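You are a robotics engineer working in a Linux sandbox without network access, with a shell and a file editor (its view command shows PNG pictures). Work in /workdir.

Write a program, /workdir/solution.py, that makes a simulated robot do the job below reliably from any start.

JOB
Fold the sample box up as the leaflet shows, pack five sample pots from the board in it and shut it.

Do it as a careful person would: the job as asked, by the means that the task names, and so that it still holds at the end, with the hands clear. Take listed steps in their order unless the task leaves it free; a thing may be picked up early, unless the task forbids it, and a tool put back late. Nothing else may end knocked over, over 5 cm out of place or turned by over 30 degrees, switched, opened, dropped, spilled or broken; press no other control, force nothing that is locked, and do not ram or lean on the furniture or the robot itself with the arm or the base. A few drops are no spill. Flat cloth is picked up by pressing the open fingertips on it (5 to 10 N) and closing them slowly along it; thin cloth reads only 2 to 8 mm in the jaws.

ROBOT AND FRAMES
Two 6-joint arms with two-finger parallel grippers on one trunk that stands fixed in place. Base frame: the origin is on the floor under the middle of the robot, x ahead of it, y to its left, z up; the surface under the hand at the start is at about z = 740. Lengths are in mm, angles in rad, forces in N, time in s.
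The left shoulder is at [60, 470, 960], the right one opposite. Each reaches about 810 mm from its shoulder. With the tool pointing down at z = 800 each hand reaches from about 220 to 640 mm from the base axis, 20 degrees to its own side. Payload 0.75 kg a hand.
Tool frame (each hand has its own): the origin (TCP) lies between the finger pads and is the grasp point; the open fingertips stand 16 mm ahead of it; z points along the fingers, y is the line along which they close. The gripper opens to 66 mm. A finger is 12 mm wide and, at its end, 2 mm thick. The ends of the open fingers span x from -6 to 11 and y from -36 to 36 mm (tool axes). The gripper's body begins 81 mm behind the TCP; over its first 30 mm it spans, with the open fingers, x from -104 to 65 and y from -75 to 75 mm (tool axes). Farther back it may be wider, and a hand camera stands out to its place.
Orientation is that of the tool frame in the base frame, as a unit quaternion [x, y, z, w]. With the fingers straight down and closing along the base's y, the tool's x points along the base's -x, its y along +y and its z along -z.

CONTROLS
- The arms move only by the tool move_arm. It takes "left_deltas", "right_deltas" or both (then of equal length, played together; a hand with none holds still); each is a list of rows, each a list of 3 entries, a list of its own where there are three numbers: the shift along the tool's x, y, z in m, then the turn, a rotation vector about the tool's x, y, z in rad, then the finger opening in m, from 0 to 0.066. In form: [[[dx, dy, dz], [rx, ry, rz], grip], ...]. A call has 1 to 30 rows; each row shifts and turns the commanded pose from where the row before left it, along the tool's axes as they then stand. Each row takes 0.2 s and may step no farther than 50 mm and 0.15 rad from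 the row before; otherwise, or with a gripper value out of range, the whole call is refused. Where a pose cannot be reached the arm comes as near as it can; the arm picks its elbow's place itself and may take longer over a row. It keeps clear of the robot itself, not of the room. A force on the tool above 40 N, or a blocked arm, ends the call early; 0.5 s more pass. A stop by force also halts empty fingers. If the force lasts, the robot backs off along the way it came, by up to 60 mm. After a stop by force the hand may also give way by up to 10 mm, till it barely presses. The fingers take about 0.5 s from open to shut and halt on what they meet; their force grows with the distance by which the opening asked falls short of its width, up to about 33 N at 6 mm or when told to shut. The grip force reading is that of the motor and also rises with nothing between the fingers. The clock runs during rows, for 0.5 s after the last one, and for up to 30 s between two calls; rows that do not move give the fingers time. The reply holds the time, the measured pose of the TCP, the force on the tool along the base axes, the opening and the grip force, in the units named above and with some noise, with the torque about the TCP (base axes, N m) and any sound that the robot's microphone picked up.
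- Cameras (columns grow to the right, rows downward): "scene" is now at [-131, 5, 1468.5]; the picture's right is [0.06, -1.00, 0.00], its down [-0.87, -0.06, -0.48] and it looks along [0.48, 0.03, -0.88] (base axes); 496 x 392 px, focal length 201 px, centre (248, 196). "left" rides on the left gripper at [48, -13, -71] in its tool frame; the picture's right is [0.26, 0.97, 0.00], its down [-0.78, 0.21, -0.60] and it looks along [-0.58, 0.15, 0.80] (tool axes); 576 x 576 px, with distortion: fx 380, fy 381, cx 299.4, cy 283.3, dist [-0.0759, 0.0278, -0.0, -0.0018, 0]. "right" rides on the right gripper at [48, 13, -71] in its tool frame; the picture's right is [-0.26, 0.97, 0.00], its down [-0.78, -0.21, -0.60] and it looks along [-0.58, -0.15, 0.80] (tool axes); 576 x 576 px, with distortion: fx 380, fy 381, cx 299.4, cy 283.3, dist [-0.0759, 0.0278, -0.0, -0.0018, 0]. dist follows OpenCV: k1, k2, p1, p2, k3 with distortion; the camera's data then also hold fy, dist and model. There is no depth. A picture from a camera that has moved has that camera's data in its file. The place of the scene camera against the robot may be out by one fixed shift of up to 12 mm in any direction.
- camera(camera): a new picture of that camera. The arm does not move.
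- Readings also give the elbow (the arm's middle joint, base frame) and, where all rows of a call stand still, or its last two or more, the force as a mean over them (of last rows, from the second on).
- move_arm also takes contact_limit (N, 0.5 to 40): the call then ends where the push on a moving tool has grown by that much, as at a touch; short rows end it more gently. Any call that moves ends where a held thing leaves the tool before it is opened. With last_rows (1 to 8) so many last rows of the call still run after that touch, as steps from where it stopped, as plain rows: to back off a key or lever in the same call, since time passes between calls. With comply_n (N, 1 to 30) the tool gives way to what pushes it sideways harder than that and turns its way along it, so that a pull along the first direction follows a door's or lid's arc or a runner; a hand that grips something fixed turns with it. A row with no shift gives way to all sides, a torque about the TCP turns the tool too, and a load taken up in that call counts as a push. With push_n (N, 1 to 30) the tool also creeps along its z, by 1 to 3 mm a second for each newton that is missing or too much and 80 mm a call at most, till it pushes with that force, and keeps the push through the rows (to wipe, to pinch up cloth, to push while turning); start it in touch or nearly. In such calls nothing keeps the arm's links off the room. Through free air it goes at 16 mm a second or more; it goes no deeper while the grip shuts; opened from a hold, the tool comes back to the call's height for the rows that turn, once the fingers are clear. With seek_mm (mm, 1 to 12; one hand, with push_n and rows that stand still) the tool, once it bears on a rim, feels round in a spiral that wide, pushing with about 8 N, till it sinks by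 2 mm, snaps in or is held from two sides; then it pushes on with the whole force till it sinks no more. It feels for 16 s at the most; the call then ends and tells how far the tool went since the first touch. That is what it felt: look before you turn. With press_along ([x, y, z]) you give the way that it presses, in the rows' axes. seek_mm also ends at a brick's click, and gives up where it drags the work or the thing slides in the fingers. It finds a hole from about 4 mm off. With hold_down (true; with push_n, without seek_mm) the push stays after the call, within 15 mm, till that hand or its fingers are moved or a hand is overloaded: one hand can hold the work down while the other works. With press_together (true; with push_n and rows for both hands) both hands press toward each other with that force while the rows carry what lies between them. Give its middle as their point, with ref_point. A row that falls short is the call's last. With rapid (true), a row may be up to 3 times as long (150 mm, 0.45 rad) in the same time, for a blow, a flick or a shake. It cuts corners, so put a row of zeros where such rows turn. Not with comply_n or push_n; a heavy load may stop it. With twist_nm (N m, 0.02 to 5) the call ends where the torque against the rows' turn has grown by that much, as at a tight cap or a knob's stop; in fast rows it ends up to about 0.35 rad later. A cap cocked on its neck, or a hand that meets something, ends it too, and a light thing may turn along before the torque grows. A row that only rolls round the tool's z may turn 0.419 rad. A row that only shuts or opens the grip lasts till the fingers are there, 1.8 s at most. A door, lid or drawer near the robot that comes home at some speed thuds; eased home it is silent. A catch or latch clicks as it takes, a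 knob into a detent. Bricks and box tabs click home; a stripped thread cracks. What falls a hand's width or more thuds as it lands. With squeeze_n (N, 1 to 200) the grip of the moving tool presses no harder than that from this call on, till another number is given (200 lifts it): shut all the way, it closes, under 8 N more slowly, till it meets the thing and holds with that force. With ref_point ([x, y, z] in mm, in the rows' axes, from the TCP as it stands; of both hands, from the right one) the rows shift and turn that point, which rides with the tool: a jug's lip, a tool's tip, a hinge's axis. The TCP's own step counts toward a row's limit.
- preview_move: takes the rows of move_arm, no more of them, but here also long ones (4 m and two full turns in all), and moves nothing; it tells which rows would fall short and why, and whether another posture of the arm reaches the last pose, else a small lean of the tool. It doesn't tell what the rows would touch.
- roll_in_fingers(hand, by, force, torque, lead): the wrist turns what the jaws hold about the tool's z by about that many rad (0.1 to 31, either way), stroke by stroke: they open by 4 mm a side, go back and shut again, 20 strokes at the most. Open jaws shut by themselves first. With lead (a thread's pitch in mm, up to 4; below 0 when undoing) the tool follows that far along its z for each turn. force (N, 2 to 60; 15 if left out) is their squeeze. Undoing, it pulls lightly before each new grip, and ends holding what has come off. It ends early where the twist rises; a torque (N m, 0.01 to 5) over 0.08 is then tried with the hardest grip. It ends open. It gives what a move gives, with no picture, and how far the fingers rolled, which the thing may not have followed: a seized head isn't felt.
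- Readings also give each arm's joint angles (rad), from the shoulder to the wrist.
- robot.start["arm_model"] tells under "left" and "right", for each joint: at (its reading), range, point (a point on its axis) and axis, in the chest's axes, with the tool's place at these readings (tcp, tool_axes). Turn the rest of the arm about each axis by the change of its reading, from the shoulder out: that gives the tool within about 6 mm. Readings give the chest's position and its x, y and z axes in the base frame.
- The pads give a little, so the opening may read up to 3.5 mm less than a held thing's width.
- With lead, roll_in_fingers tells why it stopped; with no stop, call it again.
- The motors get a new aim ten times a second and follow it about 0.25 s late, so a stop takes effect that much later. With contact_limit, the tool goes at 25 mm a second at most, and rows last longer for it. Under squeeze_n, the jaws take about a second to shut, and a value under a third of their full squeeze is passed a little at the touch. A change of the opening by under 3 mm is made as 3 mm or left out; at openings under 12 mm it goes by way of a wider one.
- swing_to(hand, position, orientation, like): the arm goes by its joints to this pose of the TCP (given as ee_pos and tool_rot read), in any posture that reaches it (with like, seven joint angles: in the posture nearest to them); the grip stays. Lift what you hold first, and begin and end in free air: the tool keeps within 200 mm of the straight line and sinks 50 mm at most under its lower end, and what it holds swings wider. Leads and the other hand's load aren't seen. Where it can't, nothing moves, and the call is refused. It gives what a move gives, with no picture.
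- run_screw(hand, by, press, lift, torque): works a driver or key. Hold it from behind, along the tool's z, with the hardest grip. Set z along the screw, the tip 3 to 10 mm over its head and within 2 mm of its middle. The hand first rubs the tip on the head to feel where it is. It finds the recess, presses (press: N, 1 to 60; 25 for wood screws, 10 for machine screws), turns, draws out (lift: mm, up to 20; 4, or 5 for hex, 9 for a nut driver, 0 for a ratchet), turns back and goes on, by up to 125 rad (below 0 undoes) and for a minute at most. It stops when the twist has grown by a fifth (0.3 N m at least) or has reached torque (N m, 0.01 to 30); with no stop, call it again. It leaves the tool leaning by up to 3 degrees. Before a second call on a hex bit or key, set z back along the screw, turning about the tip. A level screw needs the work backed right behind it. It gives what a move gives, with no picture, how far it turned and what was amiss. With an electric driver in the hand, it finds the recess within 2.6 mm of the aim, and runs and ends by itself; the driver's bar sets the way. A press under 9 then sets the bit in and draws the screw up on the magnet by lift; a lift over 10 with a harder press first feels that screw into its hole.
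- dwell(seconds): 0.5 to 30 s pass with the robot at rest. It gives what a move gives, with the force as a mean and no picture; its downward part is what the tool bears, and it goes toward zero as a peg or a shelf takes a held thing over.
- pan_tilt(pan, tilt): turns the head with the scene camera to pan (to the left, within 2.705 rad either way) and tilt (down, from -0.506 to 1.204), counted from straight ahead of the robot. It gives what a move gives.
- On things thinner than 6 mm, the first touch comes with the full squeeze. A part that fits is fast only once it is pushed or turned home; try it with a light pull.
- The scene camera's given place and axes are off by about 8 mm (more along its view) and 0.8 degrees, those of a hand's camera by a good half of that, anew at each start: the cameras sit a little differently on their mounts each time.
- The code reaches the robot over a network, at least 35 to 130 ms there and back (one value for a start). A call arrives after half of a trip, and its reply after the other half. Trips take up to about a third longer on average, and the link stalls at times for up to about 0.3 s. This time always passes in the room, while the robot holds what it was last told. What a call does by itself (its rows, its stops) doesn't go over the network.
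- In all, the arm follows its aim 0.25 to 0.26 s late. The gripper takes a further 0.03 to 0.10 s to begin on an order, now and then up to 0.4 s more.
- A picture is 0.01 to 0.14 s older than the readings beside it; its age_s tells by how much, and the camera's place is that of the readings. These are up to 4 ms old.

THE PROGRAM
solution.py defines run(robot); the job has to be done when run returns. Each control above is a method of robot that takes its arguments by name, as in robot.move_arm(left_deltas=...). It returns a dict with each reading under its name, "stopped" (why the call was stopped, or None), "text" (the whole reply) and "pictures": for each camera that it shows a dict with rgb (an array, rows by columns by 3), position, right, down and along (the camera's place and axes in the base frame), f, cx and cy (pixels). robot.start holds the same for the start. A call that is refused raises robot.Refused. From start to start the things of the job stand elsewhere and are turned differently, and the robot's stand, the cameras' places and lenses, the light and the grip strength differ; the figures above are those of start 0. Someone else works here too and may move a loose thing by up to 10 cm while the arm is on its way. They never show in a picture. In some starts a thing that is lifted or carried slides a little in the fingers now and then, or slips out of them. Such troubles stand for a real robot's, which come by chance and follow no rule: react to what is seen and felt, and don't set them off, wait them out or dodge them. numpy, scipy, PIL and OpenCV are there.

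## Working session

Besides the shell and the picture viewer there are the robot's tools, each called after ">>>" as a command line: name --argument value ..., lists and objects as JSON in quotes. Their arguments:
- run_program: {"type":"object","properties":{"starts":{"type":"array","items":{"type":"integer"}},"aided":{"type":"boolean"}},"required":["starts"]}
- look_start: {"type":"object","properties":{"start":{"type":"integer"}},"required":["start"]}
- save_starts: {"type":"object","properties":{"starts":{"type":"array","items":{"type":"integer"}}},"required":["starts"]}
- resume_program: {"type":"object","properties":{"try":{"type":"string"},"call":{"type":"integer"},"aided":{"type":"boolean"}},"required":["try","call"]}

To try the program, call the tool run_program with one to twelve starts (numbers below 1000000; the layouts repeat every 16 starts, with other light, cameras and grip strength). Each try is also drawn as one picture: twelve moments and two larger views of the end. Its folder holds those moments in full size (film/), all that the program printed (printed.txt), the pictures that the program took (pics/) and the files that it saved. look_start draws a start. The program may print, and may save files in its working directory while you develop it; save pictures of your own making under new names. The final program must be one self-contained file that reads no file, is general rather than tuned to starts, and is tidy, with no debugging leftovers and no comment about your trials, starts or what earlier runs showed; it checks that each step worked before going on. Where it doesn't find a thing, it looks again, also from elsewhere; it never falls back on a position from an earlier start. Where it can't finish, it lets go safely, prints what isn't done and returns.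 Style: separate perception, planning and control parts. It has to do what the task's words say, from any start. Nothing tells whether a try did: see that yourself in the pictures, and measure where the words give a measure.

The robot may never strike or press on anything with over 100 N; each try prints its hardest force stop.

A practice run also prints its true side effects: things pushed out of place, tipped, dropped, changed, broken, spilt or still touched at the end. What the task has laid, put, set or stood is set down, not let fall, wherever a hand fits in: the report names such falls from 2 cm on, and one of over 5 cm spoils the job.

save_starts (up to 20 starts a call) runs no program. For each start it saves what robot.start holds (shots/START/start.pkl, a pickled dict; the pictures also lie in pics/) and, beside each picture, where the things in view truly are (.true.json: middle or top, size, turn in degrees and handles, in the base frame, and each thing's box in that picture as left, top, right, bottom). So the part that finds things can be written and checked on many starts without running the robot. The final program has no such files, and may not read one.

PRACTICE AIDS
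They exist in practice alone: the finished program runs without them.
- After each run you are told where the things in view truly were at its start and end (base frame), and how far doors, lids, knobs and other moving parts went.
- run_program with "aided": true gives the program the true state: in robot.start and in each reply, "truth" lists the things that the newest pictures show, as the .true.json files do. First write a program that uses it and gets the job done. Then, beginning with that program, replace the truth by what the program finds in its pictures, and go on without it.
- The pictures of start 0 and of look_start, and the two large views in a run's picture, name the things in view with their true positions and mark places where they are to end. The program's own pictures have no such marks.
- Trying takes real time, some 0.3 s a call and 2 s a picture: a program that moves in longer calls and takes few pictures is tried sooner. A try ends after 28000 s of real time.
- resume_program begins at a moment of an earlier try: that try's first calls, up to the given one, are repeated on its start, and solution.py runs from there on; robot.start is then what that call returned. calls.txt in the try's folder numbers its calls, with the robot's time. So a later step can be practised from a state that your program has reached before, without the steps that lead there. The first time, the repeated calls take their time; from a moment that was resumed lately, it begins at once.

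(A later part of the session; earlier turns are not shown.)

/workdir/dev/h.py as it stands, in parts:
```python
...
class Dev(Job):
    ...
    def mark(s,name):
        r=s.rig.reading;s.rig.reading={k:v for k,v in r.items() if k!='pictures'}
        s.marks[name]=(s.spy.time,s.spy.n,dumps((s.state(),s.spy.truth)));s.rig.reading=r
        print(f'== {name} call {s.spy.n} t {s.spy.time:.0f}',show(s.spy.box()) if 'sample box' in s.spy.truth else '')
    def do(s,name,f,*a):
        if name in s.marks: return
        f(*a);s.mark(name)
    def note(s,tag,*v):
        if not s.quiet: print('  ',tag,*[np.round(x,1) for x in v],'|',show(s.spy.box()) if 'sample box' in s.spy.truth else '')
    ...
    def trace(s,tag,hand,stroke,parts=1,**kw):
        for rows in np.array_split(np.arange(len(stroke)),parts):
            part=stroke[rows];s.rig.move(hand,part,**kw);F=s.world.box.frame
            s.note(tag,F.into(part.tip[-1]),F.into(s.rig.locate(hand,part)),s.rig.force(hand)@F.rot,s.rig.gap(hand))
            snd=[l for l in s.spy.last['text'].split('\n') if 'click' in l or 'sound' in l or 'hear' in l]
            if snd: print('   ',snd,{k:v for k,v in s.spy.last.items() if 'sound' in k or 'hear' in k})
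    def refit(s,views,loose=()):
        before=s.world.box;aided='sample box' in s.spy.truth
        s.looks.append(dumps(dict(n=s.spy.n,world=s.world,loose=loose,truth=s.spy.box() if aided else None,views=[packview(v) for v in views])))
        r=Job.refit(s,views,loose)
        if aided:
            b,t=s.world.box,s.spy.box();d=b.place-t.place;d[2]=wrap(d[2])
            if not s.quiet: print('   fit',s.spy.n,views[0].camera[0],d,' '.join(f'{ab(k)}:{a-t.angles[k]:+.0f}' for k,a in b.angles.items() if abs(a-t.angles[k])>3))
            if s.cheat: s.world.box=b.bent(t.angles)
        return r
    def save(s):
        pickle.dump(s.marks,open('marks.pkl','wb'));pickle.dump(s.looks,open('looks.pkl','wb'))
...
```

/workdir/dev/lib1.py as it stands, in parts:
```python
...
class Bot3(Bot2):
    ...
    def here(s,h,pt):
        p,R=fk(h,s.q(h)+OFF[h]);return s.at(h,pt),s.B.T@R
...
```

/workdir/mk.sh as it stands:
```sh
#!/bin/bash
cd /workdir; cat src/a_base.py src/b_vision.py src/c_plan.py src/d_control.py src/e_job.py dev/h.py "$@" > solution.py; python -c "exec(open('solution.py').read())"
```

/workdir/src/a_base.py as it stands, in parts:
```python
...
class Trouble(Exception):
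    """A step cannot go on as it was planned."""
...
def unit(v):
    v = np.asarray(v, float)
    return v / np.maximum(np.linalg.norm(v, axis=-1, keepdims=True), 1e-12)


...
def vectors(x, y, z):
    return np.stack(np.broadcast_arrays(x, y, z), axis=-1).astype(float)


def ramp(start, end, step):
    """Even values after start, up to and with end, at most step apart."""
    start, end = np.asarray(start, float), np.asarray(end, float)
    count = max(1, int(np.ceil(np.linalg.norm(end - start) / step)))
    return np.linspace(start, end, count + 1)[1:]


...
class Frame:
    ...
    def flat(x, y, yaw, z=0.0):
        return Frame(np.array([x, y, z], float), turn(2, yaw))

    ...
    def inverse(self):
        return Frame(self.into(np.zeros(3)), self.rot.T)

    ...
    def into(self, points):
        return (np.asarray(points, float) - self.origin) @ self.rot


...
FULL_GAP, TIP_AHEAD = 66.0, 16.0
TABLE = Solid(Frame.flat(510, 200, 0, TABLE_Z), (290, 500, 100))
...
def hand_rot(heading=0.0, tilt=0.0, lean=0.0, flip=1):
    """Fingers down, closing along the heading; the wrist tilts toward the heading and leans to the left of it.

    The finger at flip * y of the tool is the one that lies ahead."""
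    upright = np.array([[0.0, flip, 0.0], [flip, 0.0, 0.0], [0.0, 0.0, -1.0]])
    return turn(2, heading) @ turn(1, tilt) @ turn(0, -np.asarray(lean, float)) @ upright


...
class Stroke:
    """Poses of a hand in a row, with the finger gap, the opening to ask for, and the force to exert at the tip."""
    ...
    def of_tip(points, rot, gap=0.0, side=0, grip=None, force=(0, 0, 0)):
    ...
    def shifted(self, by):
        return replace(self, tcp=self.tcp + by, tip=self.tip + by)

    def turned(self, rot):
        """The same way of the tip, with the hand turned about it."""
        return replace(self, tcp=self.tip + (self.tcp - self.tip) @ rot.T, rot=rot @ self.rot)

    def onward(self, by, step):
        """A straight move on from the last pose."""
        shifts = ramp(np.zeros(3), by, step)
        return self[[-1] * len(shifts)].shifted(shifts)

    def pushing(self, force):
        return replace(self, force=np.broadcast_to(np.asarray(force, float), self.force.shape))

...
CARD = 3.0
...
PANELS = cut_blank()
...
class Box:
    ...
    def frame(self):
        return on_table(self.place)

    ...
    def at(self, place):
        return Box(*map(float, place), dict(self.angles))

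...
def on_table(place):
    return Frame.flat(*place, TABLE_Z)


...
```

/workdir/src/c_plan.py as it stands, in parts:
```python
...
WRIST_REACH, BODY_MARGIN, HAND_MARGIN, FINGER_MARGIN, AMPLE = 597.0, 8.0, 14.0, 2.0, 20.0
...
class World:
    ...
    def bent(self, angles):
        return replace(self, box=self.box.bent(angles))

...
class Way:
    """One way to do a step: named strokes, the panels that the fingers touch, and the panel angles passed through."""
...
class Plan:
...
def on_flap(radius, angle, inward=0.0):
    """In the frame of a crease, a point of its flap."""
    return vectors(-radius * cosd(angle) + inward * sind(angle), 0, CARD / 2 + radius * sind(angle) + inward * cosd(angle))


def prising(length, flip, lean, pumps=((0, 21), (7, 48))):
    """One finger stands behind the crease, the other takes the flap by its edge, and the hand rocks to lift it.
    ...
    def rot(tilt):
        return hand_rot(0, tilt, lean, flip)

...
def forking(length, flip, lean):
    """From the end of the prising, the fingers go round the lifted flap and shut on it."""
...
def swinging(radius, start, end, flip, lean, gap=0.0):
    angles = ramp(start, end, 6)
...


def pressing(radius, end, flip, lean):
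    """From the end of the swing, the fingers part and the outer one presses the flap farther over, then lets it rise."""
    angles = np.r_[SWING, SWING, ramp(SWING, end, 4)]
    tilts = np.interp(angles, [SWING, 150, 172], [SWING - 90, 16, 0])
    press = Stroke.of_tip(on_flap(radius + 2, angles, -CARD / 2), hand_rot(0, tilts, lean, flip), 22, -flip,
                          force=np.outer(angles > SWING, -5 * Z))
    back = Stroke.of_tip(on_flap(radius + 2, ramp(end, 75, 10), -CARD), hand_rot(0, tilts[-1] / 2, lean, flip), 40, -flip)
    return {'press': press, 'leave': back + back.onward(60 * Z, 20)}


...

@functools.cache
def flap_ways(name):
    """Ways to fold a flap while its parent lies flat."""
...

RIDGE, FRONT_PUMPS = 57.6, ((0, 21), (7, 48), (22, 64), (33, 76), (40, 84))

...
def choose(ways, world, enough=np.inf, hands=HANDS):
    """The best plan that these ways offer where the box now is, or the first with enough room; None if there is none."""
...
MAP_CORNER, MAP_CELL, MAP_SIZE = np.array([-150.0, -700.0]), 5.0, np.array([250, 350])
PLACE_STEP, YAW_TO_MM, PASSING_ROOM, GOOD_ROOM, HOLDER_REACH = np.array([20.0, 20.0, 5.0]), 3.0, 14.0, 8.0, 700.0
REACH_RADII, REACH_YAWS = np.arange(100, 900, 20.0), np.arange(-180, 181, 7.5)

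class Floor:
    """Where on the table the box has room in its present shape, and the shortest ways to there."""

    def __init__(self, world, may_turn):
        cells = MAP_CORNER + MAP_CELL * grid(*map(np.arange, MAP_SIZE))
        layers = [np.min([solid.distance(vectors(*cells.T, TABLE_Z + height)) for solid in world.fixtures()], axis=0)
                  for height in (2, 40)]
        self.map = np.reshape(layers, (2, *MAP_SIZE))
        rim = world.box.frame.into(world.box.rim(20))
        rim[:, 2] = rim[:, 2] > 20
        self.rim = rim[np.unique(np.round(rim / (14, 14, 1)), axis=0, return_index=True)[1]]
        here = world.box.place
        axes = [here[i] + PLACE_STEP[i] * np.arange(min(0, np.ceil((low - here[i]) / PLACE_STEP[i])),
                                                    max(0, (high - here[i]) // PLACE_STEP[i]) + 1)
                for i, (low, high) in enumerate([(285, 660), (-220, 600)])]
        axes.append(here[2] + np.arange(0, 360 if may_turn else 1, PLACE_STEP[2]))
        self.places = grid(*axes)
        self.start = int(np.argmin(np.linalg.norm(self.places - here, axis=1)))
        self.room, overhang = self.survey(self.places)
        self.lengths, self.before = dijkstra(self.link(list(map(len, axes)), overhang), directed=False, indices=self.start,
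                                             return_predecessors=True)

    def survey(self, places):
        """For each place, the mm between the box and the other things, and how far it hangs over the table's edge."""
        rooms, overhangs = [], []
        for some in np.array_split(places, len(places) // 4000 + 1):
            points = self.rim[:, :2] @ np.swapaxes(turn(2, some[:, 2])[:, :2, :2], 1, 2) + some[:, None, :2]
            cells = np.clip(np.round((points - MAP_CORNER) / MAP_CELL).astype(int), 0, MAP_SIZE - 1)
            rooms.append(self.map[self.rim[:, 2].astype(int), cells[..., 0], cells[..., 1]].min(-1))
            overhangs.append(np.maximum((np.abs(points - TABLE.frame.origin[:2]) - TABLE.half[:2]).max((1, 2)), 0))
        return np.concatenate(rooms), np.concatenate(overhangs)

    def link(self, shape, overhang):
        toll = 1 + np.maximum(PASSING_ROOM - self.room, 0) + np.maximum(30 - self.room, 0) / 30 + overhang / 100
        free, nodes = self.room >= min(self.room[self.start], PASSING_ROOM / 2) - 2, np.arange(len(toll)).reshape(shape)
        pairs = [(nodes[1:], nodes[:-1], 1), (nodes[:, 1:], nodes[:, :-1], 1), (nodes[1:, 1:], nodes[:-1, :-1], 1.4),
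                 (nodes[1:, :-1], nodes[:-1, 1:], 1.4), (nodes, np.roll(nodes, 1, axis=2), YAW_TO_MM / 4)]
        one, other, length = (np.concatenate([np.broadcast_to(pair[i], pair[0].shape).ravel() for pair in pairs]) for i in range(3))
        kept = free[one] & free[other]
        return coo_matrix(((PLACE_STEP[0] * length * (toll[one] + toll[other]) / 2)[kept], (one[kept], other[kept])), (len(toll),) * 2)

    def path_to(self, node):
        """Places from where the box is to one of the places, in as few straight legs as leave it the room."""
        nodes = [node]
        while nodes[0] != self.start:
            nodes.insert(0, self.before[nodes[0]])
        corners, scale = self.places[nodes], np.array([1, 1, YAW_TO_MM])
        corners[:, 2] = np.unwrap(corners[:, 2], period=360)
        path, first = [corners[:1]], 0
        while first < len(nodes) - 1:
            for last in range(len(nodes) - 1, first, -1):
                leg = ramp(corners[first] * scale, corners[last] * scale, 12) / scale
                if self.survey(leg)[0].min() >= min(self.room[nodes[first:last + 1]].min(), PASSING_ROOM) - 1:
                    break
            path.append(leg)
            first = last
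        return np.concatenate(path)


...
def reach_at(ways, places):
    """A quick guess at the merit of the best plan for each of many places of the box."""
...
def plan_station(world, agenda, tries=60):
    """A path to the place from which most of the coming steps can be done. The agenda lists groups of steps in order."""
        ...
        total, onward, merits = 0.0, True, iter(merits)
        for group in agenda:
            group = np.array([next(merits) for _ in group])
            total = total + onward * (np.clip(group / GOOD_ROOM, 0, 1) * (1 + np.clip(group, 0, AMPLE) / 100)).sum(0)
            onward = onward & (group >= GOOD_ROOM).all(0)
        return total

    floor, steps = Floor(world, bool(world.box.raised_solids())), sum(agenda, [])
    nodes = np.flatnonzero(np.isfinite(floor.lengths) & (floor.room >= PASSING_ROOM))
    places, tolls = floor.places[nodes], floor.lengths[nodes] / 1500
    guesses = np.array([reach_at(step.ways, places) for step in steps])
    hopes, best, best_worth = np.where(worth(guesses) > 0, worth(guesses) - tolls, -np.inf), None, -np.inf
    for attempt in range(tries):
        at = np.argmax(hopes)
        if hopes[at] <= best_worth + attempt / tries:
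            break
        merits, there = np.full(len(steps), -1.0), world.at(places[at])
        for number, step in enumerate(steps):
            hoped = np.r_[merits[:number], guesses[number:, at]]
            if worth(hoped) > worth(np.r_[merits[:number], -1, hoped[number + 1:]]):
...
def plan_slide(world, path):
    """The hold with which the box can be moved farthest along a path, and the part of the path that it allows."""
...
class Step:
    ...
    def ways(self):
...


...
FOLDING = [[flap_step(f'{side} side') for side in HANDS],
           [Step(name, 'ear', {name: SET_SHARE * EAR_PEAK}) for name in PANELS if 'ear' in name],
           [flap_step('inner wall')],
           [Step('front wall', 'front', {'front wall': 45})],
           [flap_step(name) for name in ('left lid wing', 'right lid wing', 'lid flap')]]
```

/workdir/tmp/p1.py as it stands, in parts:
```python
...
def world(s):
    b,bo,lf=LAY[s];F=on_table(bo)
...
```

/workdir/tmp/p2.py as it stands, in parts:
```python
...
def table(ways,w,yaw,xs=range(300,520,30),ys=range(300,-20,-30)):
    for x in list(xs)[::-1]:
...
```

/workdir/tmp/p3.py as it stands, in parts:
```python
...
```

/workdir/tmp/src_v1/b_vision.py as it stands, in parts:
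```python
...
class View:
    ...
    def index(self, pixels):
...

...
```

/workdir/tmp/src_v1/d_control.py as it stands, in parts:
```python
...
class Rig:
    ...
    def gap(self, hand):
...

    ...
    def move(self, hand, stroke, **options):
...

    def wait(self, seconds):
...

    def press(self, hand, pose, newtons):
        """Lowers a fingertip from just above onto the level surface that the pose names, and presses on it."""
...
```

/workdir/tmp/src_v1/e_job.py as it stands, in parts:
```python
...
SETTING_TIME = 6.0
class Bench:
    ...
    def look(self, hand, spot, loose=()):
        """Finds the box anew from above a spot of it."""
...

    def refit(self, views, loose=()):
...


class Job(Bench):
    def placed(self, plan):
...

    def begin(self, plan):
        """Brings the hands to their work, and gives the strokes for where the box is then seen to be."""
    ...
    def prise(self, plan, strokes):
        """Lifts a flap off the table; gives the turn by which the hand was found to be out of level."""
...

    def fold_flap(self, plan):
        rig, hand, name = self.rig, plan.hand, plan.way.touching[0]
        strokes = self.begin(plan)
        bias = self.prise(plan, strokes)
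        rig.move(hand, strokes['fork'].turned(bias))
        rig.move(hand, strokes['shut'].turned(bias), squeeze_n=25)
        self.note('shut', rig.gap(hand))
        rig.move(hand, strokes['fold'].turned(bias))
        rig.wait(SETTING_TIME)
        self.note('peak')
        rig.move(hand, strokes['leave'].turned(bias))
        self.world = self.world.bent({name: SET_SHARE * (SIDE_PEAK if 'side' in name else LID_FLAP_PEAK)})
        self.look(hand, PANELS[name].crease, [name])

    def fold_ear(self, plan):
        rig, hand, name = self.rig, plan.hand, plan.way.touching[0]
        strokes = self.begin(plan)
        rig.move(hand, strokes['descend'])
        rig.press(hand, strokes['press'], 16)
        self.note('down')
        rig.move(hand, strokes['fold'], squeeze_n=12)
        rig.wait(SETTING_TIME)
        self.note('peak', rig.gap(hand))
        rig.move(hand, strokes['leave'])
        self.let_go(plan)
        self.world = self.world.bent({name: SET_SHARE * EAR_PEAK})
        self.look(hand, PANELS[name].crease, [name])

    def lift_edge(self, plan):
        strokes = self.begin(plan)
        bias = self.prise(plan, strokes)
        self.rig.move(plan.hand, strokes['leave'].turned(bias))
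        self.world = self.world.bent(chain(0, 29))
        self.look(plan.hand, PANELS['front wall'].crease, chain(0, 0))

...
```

View /workdir/tmp/a.png

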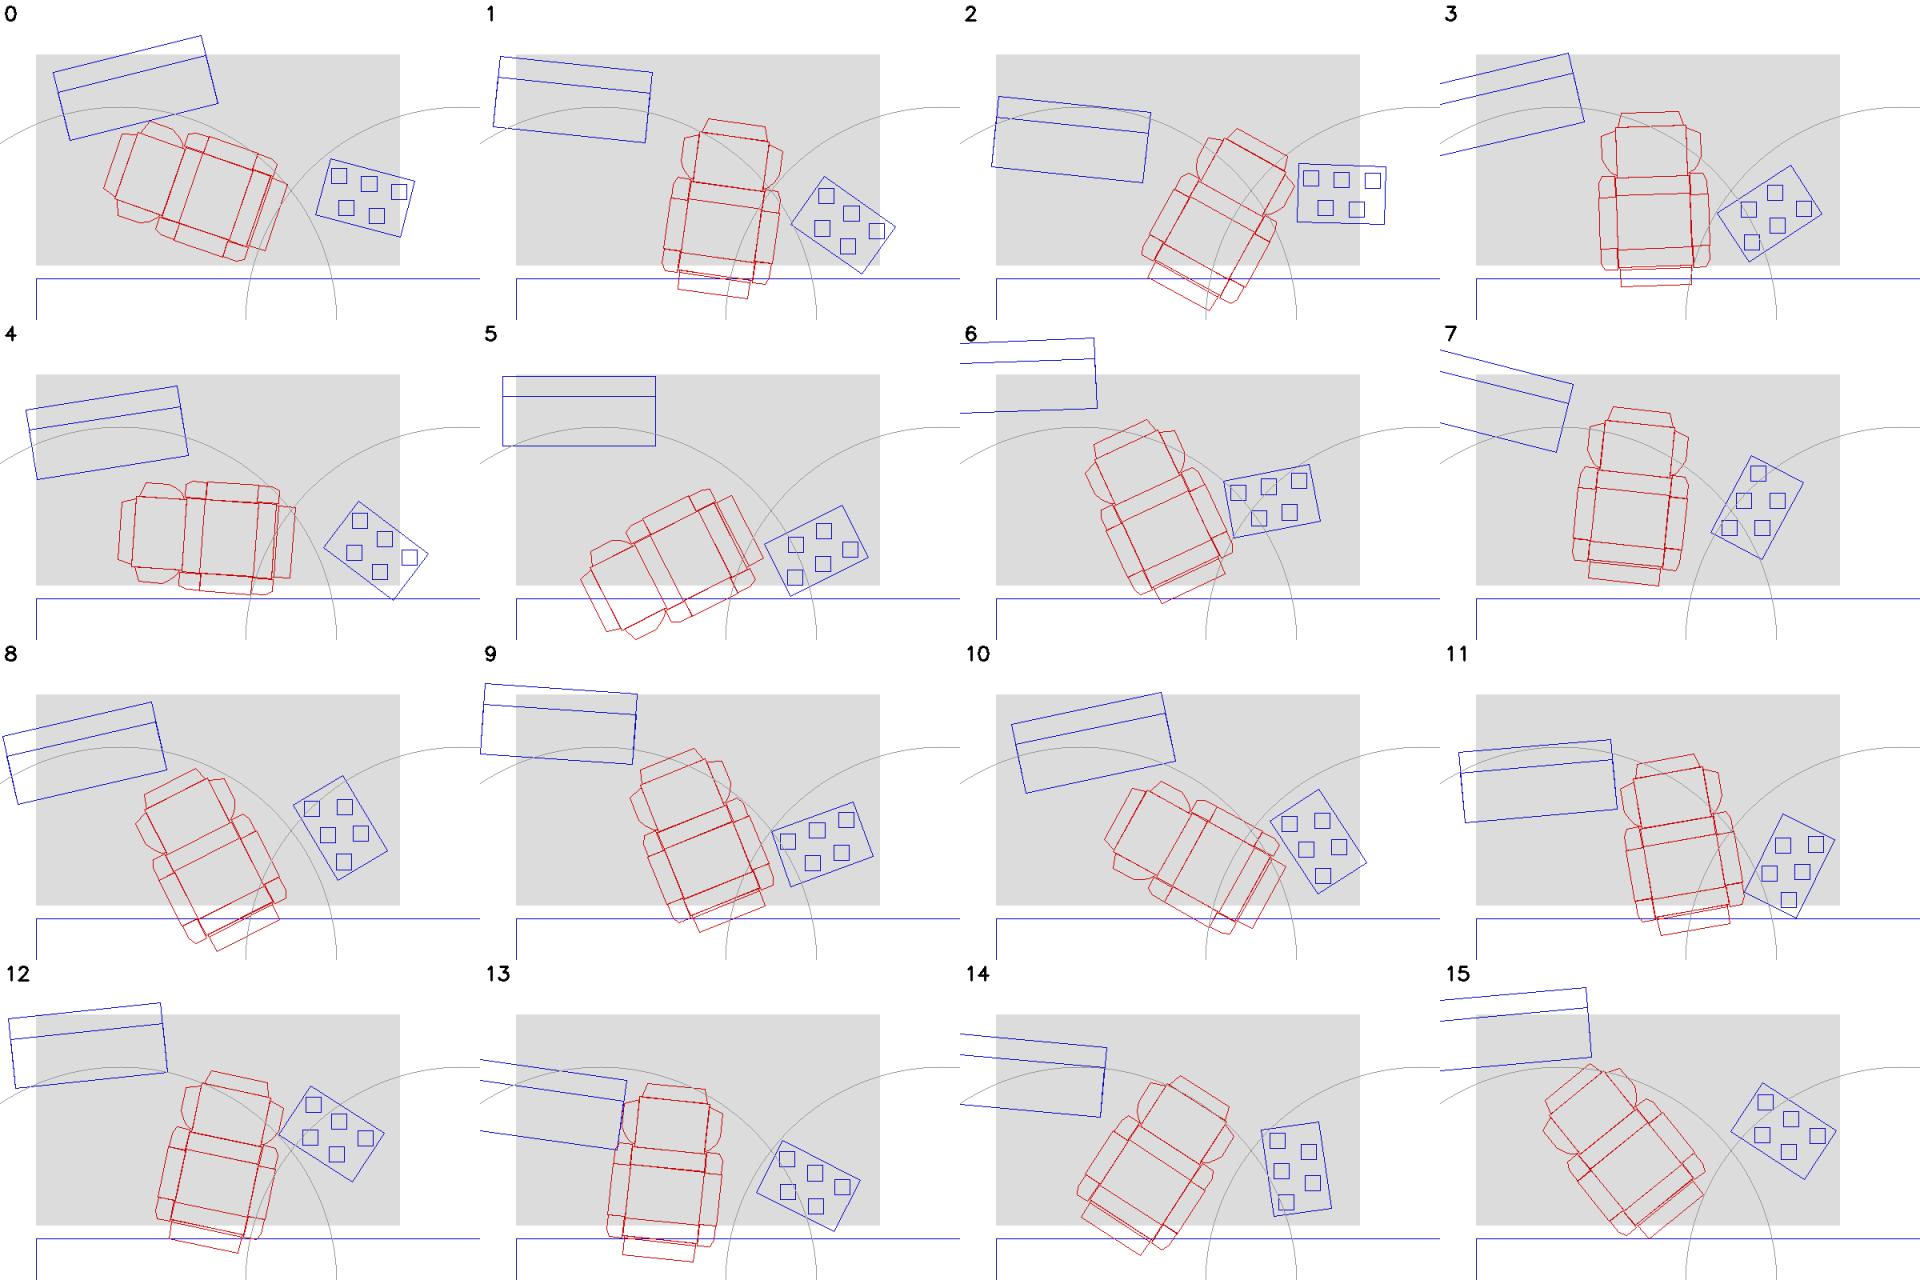

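```bash
cd /workdir && export OMP_NUM_THREADS=1; python - <<'E'
s=open('src/c_plan.py').read()
s=s.replace('''        here = world.box.place
        axes = [here[i] + PLACE_STEP[i] * np.arange(min(0, np.ceil((low - here[i]) / PLACE_STEP[i])),
                                                    max(0, (high - here[i]) // PLACE_STEP[i]) + 1)
                for i, (low, high) in enumerate([(285, 660), (-220, 600)])]
        axes.append(here[2] + np.arange(0, 360 if may_turn else 1, PLACE_STEP[2]))
''','''        here, self.step = world.box.place, 15.0 if may_turn else 6.0
        axes = [now + self.step * np.arange(min(0, np.ceil((low - now) / self.step)), max(0, (high - now) // self.step) + 1)
                for now, (low, high) in zip(here, [(280, 660), (-150, 600)])]
        axes.append(here[2] + np.arange(0, 360 if may_turn else 1, self.step / YAW_TO_MM))
''')
s=s.replace("(nodes, np.roll(nodes, 1, axis=2), YAW_TO_MM / 4)]","(nodes, np.roll(nodes, 1, axis=2), 1)]").replace("((PLACE_STEP[0] * length","((self.step * length")
s=s.replace("PLACE_STEP, YAW_TO_MM, PASSING_ROOM, GOOD_ROOM, HOLDER_REACH = np.array([20.0, 20.0, 5.0]), 3.0,","YAW_TO_MM, PASSING_ROOM, GOOD_ROOM, HOLDER_REACH = 3.0,")
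s=s.replace("min(self.room[self.start], PASSING_ROOM / 2) - 2,","min(self.room[self.start] - 2, 1),")
s=s.replace("toll = 1 + np.maximum(PASSING_ROOM - self.room, 0) +","toll = 1 + np.maximum(PASSING_ROOM - self.room, 0) / 2 +")
s=s.replace('''    nodes = np.flatnonzero(np.isfinite(floor.lengths) & (floor.room >= PASSING_ROOM))
    places, tolls = floor.places[nodes], floor.lengths[nodes] / 1500
''','''    nodes = np.flatnonzero(np.isfinite(floor.lengths))
    places, tolls = floor.places[nodes], floor.lengths[nodes] / 1500 + np.maximum(1 - floor.room[nodes] / PASSING_ROOM, 0)
''')
s=s.replace('''    guesses = np.array([reach_at(step.ways, places) for step in steps])
''','''    guesses, stages = [], itertools.accumulate((step.result for step in steps), Box.bent, initial=world.box)
    for step, box in zip(steps, stages):
        guesses.append(np.minimum(reach_at(step.ways, places), floor.work_room(box, step.ways[0], places)))
    guesses = np.array(guesses)
''')
s=s.replace('''        rim = world.box.frame.into(world.box.rim(20))
        rim[:, 2] = rim[:, 2] > 20
        self.rim = rim[np.unique(np.round(rim / (14, 14, 1)), axis=0, return_index=True)[1]]
''','''        self.rim = thinned(world.box.frame.into(world.box.rim(20)), 14)
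''')
s=s.replace('''        self.room, overhang = self.survey(self.places)
''','''        self.room, overhang = self.survey(self.rim, self.places)
''').replace("self.survey(leg)[0]","self.survey(self.rim, leg)[0]")
s=s.replace('''    def survey(self, places):
        """For each place, the mm between the box and the other things, and how far it hangs over the table's edge."""''','''    def work_room(self, box, way, places):
        """For each place, a guess at the room that the raised panels and the hand leave in a step."""
        rim = box.frame.into(np.concatenate([box.bent(stage).rim(25) for stage in way.stages]))
        wrists = way.outline.tcp - 90 * way.outline.rot[..., 2]
        return np.minimum(self.survey(thinned(rim[rim[:, 2] > 20], 20), places)[0] - BODY_MARGIN,
                          self.survey(thinned(wrists, 30), places)[0] - 35)

    def survey(self, rim, places):
        """For each place, the mm between points of the box and the other things, and how far they overhang the table."""''')
s=s.replace("points = self.rim[:, :2] @","points = rim[:, :2] @").replace("self.map[self.rim[:, 2].astype(int),","self.map[(rim[:, 2] > 20).astype(int),").replace("cells[..., 1]].min(-1))","cells[..., 1]].min(-1, initial=99))").replace('''overhangs.append(np.maximum((np.abs(points - TABLE.frame.origin[:2]) - TABLE.half[:2]).max((1, 2)), 0))''','''overhangs.append((np.abs(points - TABLE.frame.origin[:2]) - TABLE.half[:2]).max((1, 2), initial=0))''')
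s=s.replace('''class Floor:''','''def thinned(points, spacing):
    """One low and one high point, at most, of each square of this size."""
    return points[np.unique(np.c_[np.round(points[:, :2] / spacing), points[:, 2] > 20], axis=0, return_index=True)[1]]


class Floor:''')
open('src/c_plan.py','w').write(s)
E
(timeout 550 python tmp/p3.py "[0,1,2,3,4,12,13,14]" > tmp/o1 2>&1 &) ; timeout 550 python tmp/p3.py "[8,9,10,11,15,5,6,7]" > tmp/o2 2>&1; sleep 10; cat tmp/o1 tmp/o2
```

```text
0 ->(349,458,-19)l RSl12 ->(379,293,-164)l LSl17 RBEl20 LFEl20 LBEl20 RFEl10 IWl17 FWl20 RLWl16 ->(319,398,-179)l LLWl19 LFl17 8s
1 ->(363,214,-98)l LSl20 RSl18 RFEl20 RBEl20 LFEl20 LBEl20 ->(318,364,177)l IWl18 FWl17 LFl18 LLWl15 ->(363,319,-123)l RLWl17 6s
2 LSl20 ->(340,9,91)lr RSl11 RFEl19 LFEr14 LBEr13 RBEl10 ->(599,-14,37)rrX STUCK 6s
3 LSl16 RSl12 RFEl17 RBEl17 LBEl17 LFEl11 ->(341,481,-163)l IWl13 FWl20 LFl20 LLWl13 ->(446,376,-163)l RLWl18 8s
4 ->(320,266,-4)l RSl16 ->(470,191,51)l LSl20 RBEl20 LFEl20 LBEl20 RFEl18 ->(320,401,-179)l IWl18 FWl18 LLWl19 LFl17 ->(365,296,-129)l RLWl17 11s
12 LSl20 ->(396,369,123)l RSl16 RBEl20 LFEl20 LBEl20 RFEl11 IWl8 FWl19 ->(629,107,60)lX LLWl20 RLWl20 LFl12 7s
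13 ->(358,256,-96)l RSl20 ->(358,256,104)l LSl11 LFEl17 LBEl17 RFEl15 RBEl12 ->(313,391,-176)lll IWl11 FWl11 LLWl12 LFl12 ->(323,375,-166)lX STUCK 9s
14 LSl17 ->(488,215,-138)l RSl20 RFEl20 RBEl20 LFEl15 LBEl8 IWl13 FWl18 ->(653,257,106)lX RLWl9 LFl9 ->(653,257,106)X STUCK 7s
8 ->(372,119,-63)l LSl7 ->(387,179,122)l RSl16 RFEl20 LFEl20 LBEl20 RBEl15 IWl8 FWl20 ->(612,74,57)l LLWl20 RLWl20 LFl12 12s
9 ->(404,172,-68)l LSl16 ->(404,397,-138)l RSl20 RBEl20 LFEl20 LBEl20 RFEl18 IWl13 FWl11 RLWl20 ->(329,427,-173)l LFl17 LLWl16 6s
10 ->(350,595,-29)l RSl3 ->(395,235,-139)ll LSl13 RBEl20 LFEl20 LBEl20 RFEl15 IWl12 FWl11 RLWl12 ->(320,400,-179)l LLWl19 LFl17 6s
11 ->(381,128,-80)l LSl19 ->(426,128,-135)l RSl20 RFEl20 RBEl20 LFEl20 LBEl20 ->(321,488,175)l IWl18 FWl19 LFl17 LLWl9 ->(366,233,-140)l RLWl13 7s
15 LSl9 ->(441,456,144)l RSl16 RFEl20 RBEl20 LFEl20 LBEl20 IWl8 FWl20 LFl13 ->(501,456,114)l LLWl16 RLWl13 6s
5 RSl20 ->(391,341,-153)l LSl8 LFEl20 LBEl20 RBEl19 RFEl13 IWl13 FWl18 RLWl20 ->(331,431,-173)l LFl18 LLWl16 6s
6 ->(370,502,-65)l RSl20 LSl11 RFEl18 RBEl18 LBEl18 LFEl9 ->(340,487,-165)l IWl16 FWl20 LFl20 LLWl14 ->(505,487,-165)l RLWl17 7s
7 LSl20 RSl17 RFEl20 RBEl20 LFEl20 LBEl20 ->(344,472,-166)l IWl19 FWl20 LFl20 LLWl12 ->(464,352,-166)l RLWl16 7s
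```

```bash
cd /workdir && python - <<'E'
s=open('src/e_job.py').read()
a=s.index("    def fold_flap");b=s.index("    def fold_ear")
s=s[:a]+'''    def fold_flap(self, plan, step):
        rig, hand = self.rig, plan.hand
        strokes = self.begin(plan)
        bias = self.prise(plan, strokes)
        rig.move(hand, strokes['fork'].turned(bias))
        rig.move(hand, strokes['shut'].turned(bias), squeeze_n=25)
        self.note('shut', rig.gap(hand))
        rig.move(hand, strokes['fold'].turned(bias))
        self.note('swung')
        self.trace('press', hand, strokes['press'].turned(bias), 2)
        rig.wait(SETTING_TIME)
        self.note('peak')
        rig.move(hand, strokes['leave'].turned(bias))
        self.world = self.world.bent(step.result)
        self.look(hand, PANELS[step.name].crease, step.result)

'''+s[b:]
s=s.replace('''    def fold_ear(self, plan):
        rig, hand, name = self.rig, plan.hand, plan.way.touching[0]''','''    def fold_ear(self, plan, step):
        rig, hand, name = self.rig, plan.hand, step.name''')
a=s.index("    def lift_edge")
s=s[:a]+'''    def fold_front(self, plan, step):
        strokes = self.begin(plan)
        bias = self.prise(plan, strokes)
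        self.rig.move(plan.hand, strokes['leave'].turned(bias))
        self.world = self.world.bent(step.result)
        self.look(plan.hand, PANELS['front wall'].crease, step.result)

    def slide(self, plan, places):
        """Takes hold of the box and moves it through these places."""
        rig, hand = self.rig, plan.hand
        strokes = self.begin(plan)
        home = self.world.box.frame.inverse()
        rig.move(hand, strokes['descend'])
        if plan.way.touching:
            rig.move(hand, strokes['hold'], squeeze_n=25)
            held = strokes['hold'][-1].shifted(2 * Z)
        else:
            rig.press(hand, strokes['hold'], 12)
            held = strokes['hold']
        self.note('held', rig.gap(hand))
        path = [held.placed(on_table(place) @ home) for place in places[1:]]
        path = sum(path[1:], path[0])
        if not plan.way.touching:
            path = path.pushing(6 * unit(np.diff(path.tip, axis=0, prepend=held.tip)) - 12 * Z)
        rig.move(hand, path)
        self.world = self.world.at(places[-1])
        rig.move(hand, self.placed(plan)['leave'])
        self.look(hand, (0, 30))

    def move_box(self, agenda):
        path = plan_station(self.world, agenda)
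        if path is None:
            raise Trouble('there is no place on the table where the next step can be done')
        self.note('station', path[-1])
        while len(path) > 1:
            plan, part = plan_slide(self.world, path)
            if not plan:
                raise Trouble('the box cannot be moved on')
            self.slide(plan, part)
            path = path[len(part) - 1:]

    def next_step(self, agenda):
        for least in (GOOD_ROOM, -np.inf):
            plans = [(choose(step.ways, self.world, AMPLE - 5), step) for step in agenda[0]]
            plans = [(plan, step) for plan, step in plans if plan and plan.merit >= least]
            if plans:
                return max(plans, key=lambda entry: entry[0].merit)
            self.move_box(agenda)
        raise Trouble('no way')
'''
open('src/e_job.py','w').write(s)
s=open('dev/h.py').read()
s=s.replace("        r=Job.refit(s,views,loose)\n","        if aided and s.cheat: s.world.box=s.world.box.bent(s.spy.box().angles)\n        r=Job.refit(s,views,loose)\n")
s=s.replace("    def save(s):",'''    def folding(s,groups):
        while True:
            agenda=[g for g in ([st for st in g if st.name not in s.marks] for g in FOLDING) if g]
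            if not agenda or not any(st in g for g in FOLDING[:groups] for st in agenda[0]): return
            n=s.spy.n;plan,step=s.next_step(agenda)
            if s.spy.n>n: s.mark(f'before {step.name}')
            print('  plan',step.name,plan.hand,round(plan.merit),plan.way.cost)
            s.do(step.name,getattr(s,'fold_'+step.kind),plan,step)
    def save(s):''')
open('dev/h.py','w').write(s)
E
cat > dev/x3.py <<'E'
def run(robot):
    j=Dev(robot);j.cheat=True;rig=j.rig
    try:
        j.do('survey',j.survey);j.folding(4)
    except Exception: traceback.print_exc(limit=-2)
    finally: j.save()
E
./mk.sh dev/x3.py
```

```text
(no output)
```

>>> run_program --starts '[7]' --aided true

```text
start 7: the program ran to its end; ended at 331 s after 141 calls; force stops 1, the hardest at 40 N; side effects: sample box left side is still touched; picture: runs/034_start7/film.png
truly, at the start (base frame, mm): sample box middle [404.0, 277.0, 741.0], turned -96.0 degrees; sample pot middle [378.0, 3.0, 761.0], turned -148.0 degrees; sample box inside top [405.0, 277.0, 743.0], turned -96.0 degrees; sample pot middle [453.0, -127.0, 761.0], turned -97.0 degrees; sample pot middle [453.0, -37.0, 761.0], turned -114.0 degrees; sample pot middle [528.0, -77.0, 761.0], turned -80.0 degrees; sample pot middle [378.0, -87.0, 761.0], turned -131.0 degrees; sample box front wall middle [305.0, 288.0, 741.0], turned to -0.0 degrees (shut 90.0, open 0.0); sample box wall top middle [278.0, 291.0, 741.0], turned to -0.0 degrees (shut 90.0, open 0.0); sample box right side middle [389.0, 151.0, 741.0], turned to 0.0 degrees (shut 90.0, open 0.0); sample box inner wall middle [251.0, 294.0, 741.0], turned to -0.0 degrees (shut 90.0, open 0.0); sample box right front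 ear middle [290.0, 163.0, 741.0], turned to -0.0 degrees (shut 90.0, open 0.0); sample box back wall middle [502.0, 266.0, 741.0], turned to -0.0 degrees (shut 90.0, open 0.0); sample box left side middle [418.0, 402.0, 741.0], turned to 0.0 degrees (shut 90.0, open 0.0); sample box left front ear middle [318.0, 413.0, 741.0], turned to -0.0 degrees (shut 90.0, open 0.0); sample box right back ear middle [487.0, 140.0, 741.0], turned to 0.0 degrees (shut 90.0, open 0.0)
truly, at the end (base frame, mm): sample box middle [408.0, 243.0, 742.0], turned -92.0 degrees; sample pot middle [378.0, 3.0, 761.0], turned -148.0 degrees; sample box inside top [410.0, 243.0, 743.0], turned -92.0 degrees; sample pot middle [453.0, -127.0, 761.0], turned -97.0 degrees; sample pot middle [453.0, -37.0, 761.0], turned -114.0 degrees; sample pot middle [528.0, -77.0, 761.0], turned -80.0 degrees; sample pot middle [378.0, -87.0, 761.0], turned -131.0 degrees; sample box left front ear middle [313.0, 373.0, 742.0], turned to 0.1 degrees (shut 90.0, open 0.0); sample box left side middle [413.0, 369.0, 741.0], turned to 0.0 degrees (shut 90.0, open 0.0); sample box front wall middle [309.0, 247.0, 742.0], turned to 0.0 degrees (shut 90.0, open 0.0); sample box wall top middle [281.0, 248.0, 742.0], turned to 0.0 degrees (shut 90.0, open 0.0); sample box inner wall middle [254.0, 249.0, 742.0], turned to 0.0 degrees (shut 90.0, open 0.0); sample box back wall middle [507.0, 239.0, 742.0], turned to -0.0 degrees (shut 90.0, open 0.0); sample box right front ear middle [304.0, 121.0, 742.0], turned to 0.1 degrees (shut 90.0, open 0.0); sample box right side middle [403.0, 117.0, 742.0], turned to 0.0 degrees (shut 90.0, open 0.0); sample box left lid wing middle [607.0, 351.0, 742.0], turned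 to 0.0 degrees (shut 90.0, open 0.0)
truly, parts that move: sample box front wall turns from 90 (shut) to 0 (open) degrees: -0 at the start, -0 to 0.2 on the way, 0 at the end; sample box wall top turns from 90 (shut) to 0 (open) degrees: -0 at the start, -0 to -0 on the way, 0 at the end; sample box right side turns from 90 (shut) to 0 (open) degrees: 0 at the start, 0 to 0.3 on the way, 0 at the end; sample box inner wall turns from 90 (shut) to 0 (open) degrees: -0 at the start, -0 to -0 on the way, 0 at the end; sample box right front ear turns from 90 (shut) to 0 (open) degrees: -0 at the start, -0 to 0.1 on the way, 0.1 at the end; sample box back wall turns from 90 (shut) to 0 (open) degrees: -0 at the start, -0 to -0 on the way, -0 at the end; sample box left side turns from 90 (shut) to 0 (open) degrees: 0 at the start, 0 to 121.9 on the way, 0 at the end; sample box left front ear turns from 90 (shut) to 0 (open) degrees: -0 at the start, -0 to 0.1 on the way, 0.1 at the end
. 278. -97.] LS:46
   eased | [406. 276. -97.] LS:18
   shut 2.2 | [407. 272. -96.] LS:56
   swung | [408. 274. -96.] LS:122
   press [-78.1   0.   27.9] [-77.5  -2.3  25.3] [ 1.6  4.3 -1.8] 22.1 | [406. 233. -93.] LS:78
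   press [-71.7   0.   20.4] [-72.2  -1.6  17.8] [ 2.6  4.9 -1. ] 22.1 | [407. 227. -92.] LS:74
   peak | [406. 226. -92.] LS:73
   fit 64 l [-4.3 48.7 -3.2] 
== left side call 64 t 162 [406. 228. -93.] LS:54
  plan right side left 15 0.0
   fit 67 l [-4.9 50.4 -1.3] 
   seat 0.5 | [407. 227. -93.] LS:54
   rock 46.4 42.9 | [406. 233. -93.] LS:54
   eased | [408. 239. -93.] LS:54
   rock 46.1 38.1 | [408. 240. -94.] LS:54
   eased | [408. 244. -94.] LS:54
   shut 0.0 | [408. 244. -94.] LS:54
   swung | [408. 244. -94.] LS:54
   press [78.1  0.  27.9] [74.4 -1.8 23.8] [-0.9  0.7 -2.6] 22.1 | [408. 244. -94.] LS:54
   press [71.7  0.  20.4] [68.1 -1.2 16.9] [-0.7 -1.5 -1.2] 22.1 | [408. 244. -94.] LS:54
   peak | [408. 244. -94.] LS:54
   fit 98 l [-6.7 31.6  0.2] 
== right side call 98 t 219 [408. 244. -94.] LS:54
  plan right front ear left 20 0.0
   fit 101 l [-9.4 34.5  1.9] 
   down | [408. 244. -94.] LS:54
   peak 0.0 | [406. 244. -94.] LS:54
   fit 109 l [-14.3  35.9  -0.1] 
== right front ear call 109 t 244 [413. 241. -93.] LS:54
  plan right back ear left 20 0.0
   fit 112 l [-3.2 35.1  0.2] 
   down | [413. 241. -93.] LS:54
   peak 0.0 | [417. 241. -93.] LS:54
   fit 120 l [ 1.4 37.2 -0.5] 
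== right back ear call 120 t 274 [411. 238. -93.] LS:54
  plan left back ear left 13 0.0
   fit 123 l [-0.1 37.7 -0.4] LS:+4
   down | [411. 238. -93.] 
   peak 0.6 | [411. 240. -94.] 
   fit 131 l [ 2.  41.  -2.2] LS:+4
== left back ear call 131 t 300 [407. 242. -93.] LS:18
  plan left front ear left 17 0.0
   fit 136 l [ 1.5 41.3 -0.9] 
   down | [407. 242. -93.] 
   peak 0.0 | [405. 243. -92.] 
   STOP 141 move_arm stopped in row 2 (left hand): the force on the tool passed its limit at 40 N (the readings are from after the stop); the commanded pose is now the measured one
Traceback (most recent call last):
  File "solution.py", line 1688, in fold_ear
    rig.move(hand, strokes['leave'])
    ~~~~~~~~^^^^^^^^^^^^^^^^^^^^^^^^
  File "solution.py", line 1522, in move
    raise Trouble(f'the {hand} hand was stopped: {self.reading["stopped"]}')
<run_path>.Trouble: the left hand was stopped: stopped in row 2 (left hand): the force on the tool passed its limit at 40 N (the readings are from after the stop); the commanded pose is now the measured one
```

```bash
cd /workdir && python - <<'E'
s=open('src/c_plan.py').read()
a=s.index("def pressing(");b=s.index("@functools.cache\ndef ear_ways")
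s=s[:a]+'''def creasing(start, peak, flip, lean):
    """With a standing flap between the fingers, one goes down on the parent and the other presses the flap toward it."""
    anchor, push = vectors(44, 0, CARD), -18 * Z
    over = Stroke.of_tip(anchor + 10 * Z, hand_rot(0, 3, lean, flip), FULL_GAP, flip)
    to_flap = np.r_[vectors([-64, -60], 0, [8, 14]), on_flap(23, ramp(70, peak, 8), -CARD / 2) - anchor]
    crease = Stroke.of_tip(anchor, hand_rot(0, np.degrees(np.arctan2(to_flap[:, 2], -to_flap[:, 0])), lean, flip),
                           np.linalg.norm(to_flap, axis=1), flip, force=push)
    part = Stroke.of_tip(np.linspace(start, anchor + 10 * Z, 7)[1:], hand_rot(0, np.linspace(-15, 3, 7)[1:], lean, flip),
                         np.minimum(np.linspace(0, 80, 7)[1:], FULL_GAP), flip)
    return {'part': part, 'anchor': over.shifted(-10 * Z), 'crease': crease,
            'leave': crease[::-2].pushing(push / 2) + over + over.onward(70 * Z, 20)}


LEVEL_TILT, SEAT_TILTS = -np.degrees(np.arcsin(CARD / FULL_GAP)), np.arange(-5, 1.1, 0.5)
SWING, EAR_PEAK = 128.0, 122.0
FLAP_PEAKS = {'left side': SWING, 'right side': SWING, 'inner wall': 168.0, 'left lid wing': 172.0,
              'right lid wing': 172.0, 'lid flap': 172.0}
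LEANS = (0, -12, 12, -24, 24)


@functools.cache
def flap_ways(name):
    """Ways to fold a flap while its parent lies flat."""
    panel, peak, ways = PANELS[name], FLAP_PEAKS[name], []
    for along, flip, lean in itertools.product((0, -22, 22), (1, -1), LEANS):
        fork, radius = forking(panel.length, flip, lean)
        strokes = {**prising(panel.length, flip, lean), **fork, 'fold': swinging(radius, 60, SWING, flip, lean),
                   'return': swinging(radius, SWING, 76, flip, lean)}
        if peak > SWING:
            strokes.update(creasing(on_flap(radius, 76), peak, flip, lean))
        else:
            opened = strokes['return'][[-1] * 3].opened(30)
            strokes['leave'] = opened + opened.onward(60 * Z, 20)
        ways.append(Way(strokes, (name,), ({name: 60}, {name: SWING}), (), abs(along) / 8 + abs(lean) / 3,
                        panel.frame @ Frame.flat(0, along, 0)))
    return tuple(ways)


'''+s[b:]
s=s.replace("((0, 21), (7, 48), (22, 64), (33, 76), (40, 84))","((0, 21), (7, 48), (22, 64), (33, 76))")
open('src/c_plan.py','w').write(s)
s=open('src/e_job.py').read()
s=s.replace('''        self.note('swung')
        self.trace('press', hand, strokes['press'].turned(bias), 2)
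        rig.wait(SETTING_TIME)
        self.note('peak')
''','''        rig.wait(30 if step.name == 'left side' else SETTING_TIME)
        self.note('swung')
        rig.move(hand, strokes['return'].turned(bias))
        if 'crease' in strokes:
            rig.move(hand, strokes['part'].turned(bias))
            self.note('parted')
            rig.press(hand, strokes['anchor'].turned(bias), 18)
            self.trace('crease', hand, strokes['crease'].turned(bias), 2)
            rig.wait(SETTING_TIME)
            self.note('peak')
''')
open('src/e_job.py','w').write(s)
E
./mk.sh dev/x3.py
```

```text
(no output)
```

>>> run_program --starts '[7]' --aided true

```text
start 7: the program ran to its end; ended at 472 s after 193 calls; force stops 1, the hardest at 49 N; side effects: none; picture: runs/035_start7/film.png
truly, at the start (base frame, mm): sample box middle [404.0, 277.0, 741.0], turned -96.0 degrees; sample pot middle [378.0, 3.0, 761.0], turned -148.0 degrees; sample box inside top [405.0, 277.0, 743.0], turned -96.0 degrees; sample pot middle [453.0, -127.0, 761.0], turned -97.0 degrees; sample pot middle [453.0, -37.0, 761.0], turned -114.0 degrees; sample pot middle [528.0, -77.0, 761.0], turned -80.0 degrees; sample pot middle [378.0, -87.0, 761.0], turned -131.0 degrees; sample box front wall middle [305.0, 288.0, 741.0], turned to -0.0 degrees (shut 90.0, open 0.0); sample box wall top middle [278.0, 291.0, 741.0], turned to -0.0 degrees (shut 90.0, open 0.0); sample box right side middle [389.0, 151.0, 741.0], turned to 0.0 degrees (shut 90.0, open 0.0); sample box inner wall middle [251.0, 294.0, 741.0], turned to -0.0 degrees (shut 90.0, open 0.0); sample box right front ear middle [290.0, 163.0, 741.0], turned to -0.0 degrees (shut 90.0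, open 0.0); sample box back wall middle [502.0, 266.0, 741.0], turned to -0.0 degrees (shut 90.0, open 0.0); sample box left side middle [418.0, 402.0, 741.0], turned to 0.0 degrees (shut 90.0, open 0.0); sample box left front ear middle [318.0, 413.0, 741.0], turned to -0.0 degrees (shut 90.0, open 0.0); sample box right back ear middle [487.0, 140.0, 741.0], turned to 0.0 degrees (shut 90.0, open 0.0)
truly, at the end (base frame, mm): sample box middle [375.0, 343.0, 742.0], turned -178.0 degrees; sample pot middle [356.0, -25.0, 761.0], turned -141.0 degrees; sample box inside top [375.0, 341.0, 743.0], turned -178.0 degrees; sample pot middle [446.0, -145.0, 761.0], turned -90.0 degrees; sample pot middle [435.0, -55.0, 761.0], turned -107.0 degrees; sample pot middle [514.0, -85.0, 761.0], turned -73.0 degrees; sample pot middle [367.0, -114.0, 761.0], turned -124.0 degrees; sample box inner wall middle [369.0, 497.0, 742.0], turned to 0.2 degrees (shut 90.0, open 0.0); sample box wall top middle [370.0, 469.0, 742.0], turned to 0.4 degrees (shut 90.0, open 0.0); sample box front wall middle [371.0, 441.0, 742.0], turned to 0.0 degrees (shut 90.0, open 0.0); sample box right front ear middle [288.0, 424.0, 772.0], turned to 60.9 degrees (shut 90.0, open 0.0); sample box left front ear middle [478.0, 447.0, 765.0], turned to 0.0 degrees (shut 90.0, open 0.0); sample box right side middle [267.0, 338.0, 765.0], turned to 74.6 degrees (shut 90.0, open 0.0); sample box left side middle [482.0, 347.0, 765.0], turned to 76.5 degrees (shut 90.0, open 0.0); work light head middle [301.0, -700.0, 1293.0], turned to 35.0 degrees (shut -45.0, open 45.0); sample box back wall middle [379.0, 244.0, 742.0], turned to -0.0 degrees (shut 90.0, open 0.0)
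truly, parts that move: sample box front wall turns from 90 (shut) to 0 (open) degrees: -0 at the start, -0 to 0.2 on the way, 0 at the end; sample box wall top turns from 90 (shut) to 0 (open) degrees: -0 at the start, -0 to 0.4 on the way, 0.4 at the end; sample box right side turns from 90 (shut) to 0 (open) degrees: 0 at the start, 0 to 128.7 on the way, 74.6 at the end; sample box inner wall turns from 90 (shut) to 0 (open) degrees: -0 at the start, -0 to 0.2 on the way, 0.2 at the end; sample box right front ear turns from 90 (shut) to 0 (open) degrees: -0 at the start, -0 to 109.1 on the way, 60.9 at the end; sample box back wall turns from 90 (shut) to 0 (open) degrees: -0 at the start, -0 to -0 on the way, -0 at the end; sample box left side turns from 90 (shut) to 0 (open) degrees: 0 at the start, 0 to 129 on the way, 76.5 at the end; sample box left front ear turns from 90 (shut) to 0 (open) degrees: -0 at the start, -0 to -0 on the way, 0 at the end
RFE:61 LS:75
   fit 127 l [-32.2  21.   13.4] LFE:+3
== left front ear call 127 t 329 [ 439.  251. -111.] RS:75 RFE:61 LS:75
  plan left back ear left 20 0.0
   fit 131 l [-32.8  17.6  14.2] 
   down | [ 439.  251. -111.] RS:75 RFE:61 LS:75
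   peak 24.3 | [ 370.  341. -176.] RS:75 RFE:61 LS:92
   fit 139 l [ 30.2 -74.3  80.7] 
== left back ear call 139 t 362 [ 375.  343. -178.] RS:75 RFE:61 LS:76
   station [ 345.2  493.7 -162.3] | [ 375.  343. -178.] RS:75 RFE:61 LS:76
   fit 142 l [ 29.9 -72.2  80.6] 
   held 0.0 | [ 375.  343. -178.] RS:75 RFE:61 LS:76
   fit 149 l [-31.5 151.4  15.8] LS:-4
== before inner wall call 149 t 386 [ 375.  343. -178.] RS:75 RFE:61 LS:76
  plan inner wall left 14 0.0
   fit 152 l [-30.9 149.5  15.5] 
   seat 1.0 | [ 375.  343. -178.] RS:75 RFE:61 LS:76
   rock 43.2 39.0 | [ 375.  343. -178.] RS:75 RFE:61 LS:76
   eased | [ 375.  343. -178.] RS:75 RFE:61 LS:76
   rock 37.8 37.1 | [ 375.  343. -178.] RS:75 RFE:61 LS:76
   eased | [ 375.  343. -178.] RS:75 RFE:61 LS:76
   shut 0.0 | [ 375.  343. -178.] RS:75 RFE:61 LS:76
   swung | [ 375.  343. -178.] RS:75 RFE:61 LS:76
   parted | [ 375.  343. -178.] RS:75 RFE:61 LS:76
   crease [  0.  -86.1   3. ] [  0.4 -85.8   3.8] [ 5.8  1.4 25.7] 39.0 | [ 375.  343. -178.] RS:75 RFE:61 LS:76
   crease [  0.  -86.1   3. ] [  0.7 -88.    3.5] [-1.7 -3.3 13.4] 20.5 | [ 375.  343. -178.] RS:75 RFE:61 LS:76
   peak | [ 375.  343. -178.] RS:75 RFE:61 LS:76
   fit 188 l [-32.6 145.9  15.2] RS:+5
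== inner wall call 188 t 465 [ 375.  343. -178.] RS:75 RFE:61 LS:76
  plan front wall left 20 0.0
   fit 191 l [-29.9 145.8  15.5] 
   STOP 193 move_arm stopped in row 6 (left hand): the force on the tool passed its limit at 49 N (the readings are from after the stop); the commanded pose is now the measured one
Traceback (most recent call last):
  File "solution.py", line 1538, in press
    self.move(hand, pose[[0] * 3].shifted(vectors(0, 0, [6, 3, 0])) + pose.pushing(-newtons / 2 * Z)
    ~~~~~~~~~^^^^^^^^^^^^^^^^^^^^^^^^^^^^^^^^^^^^^^^^^^^^^^^^^^^^^^^^^^^^^^^^^^^^^^^^^^^^^^^^^^^^^^^
  File "solution.py", line 1530, in move
    raise Trouble(f'the {hand} hand was stopped: {self.reading["stopped"]}')
<run_path>.Trouble: the left hand was stopped: stopped in row 6 (left hand): the force on the tool passed its limit at 49 N (the readings are from after the stop); the commanded pose is now the measured one
```

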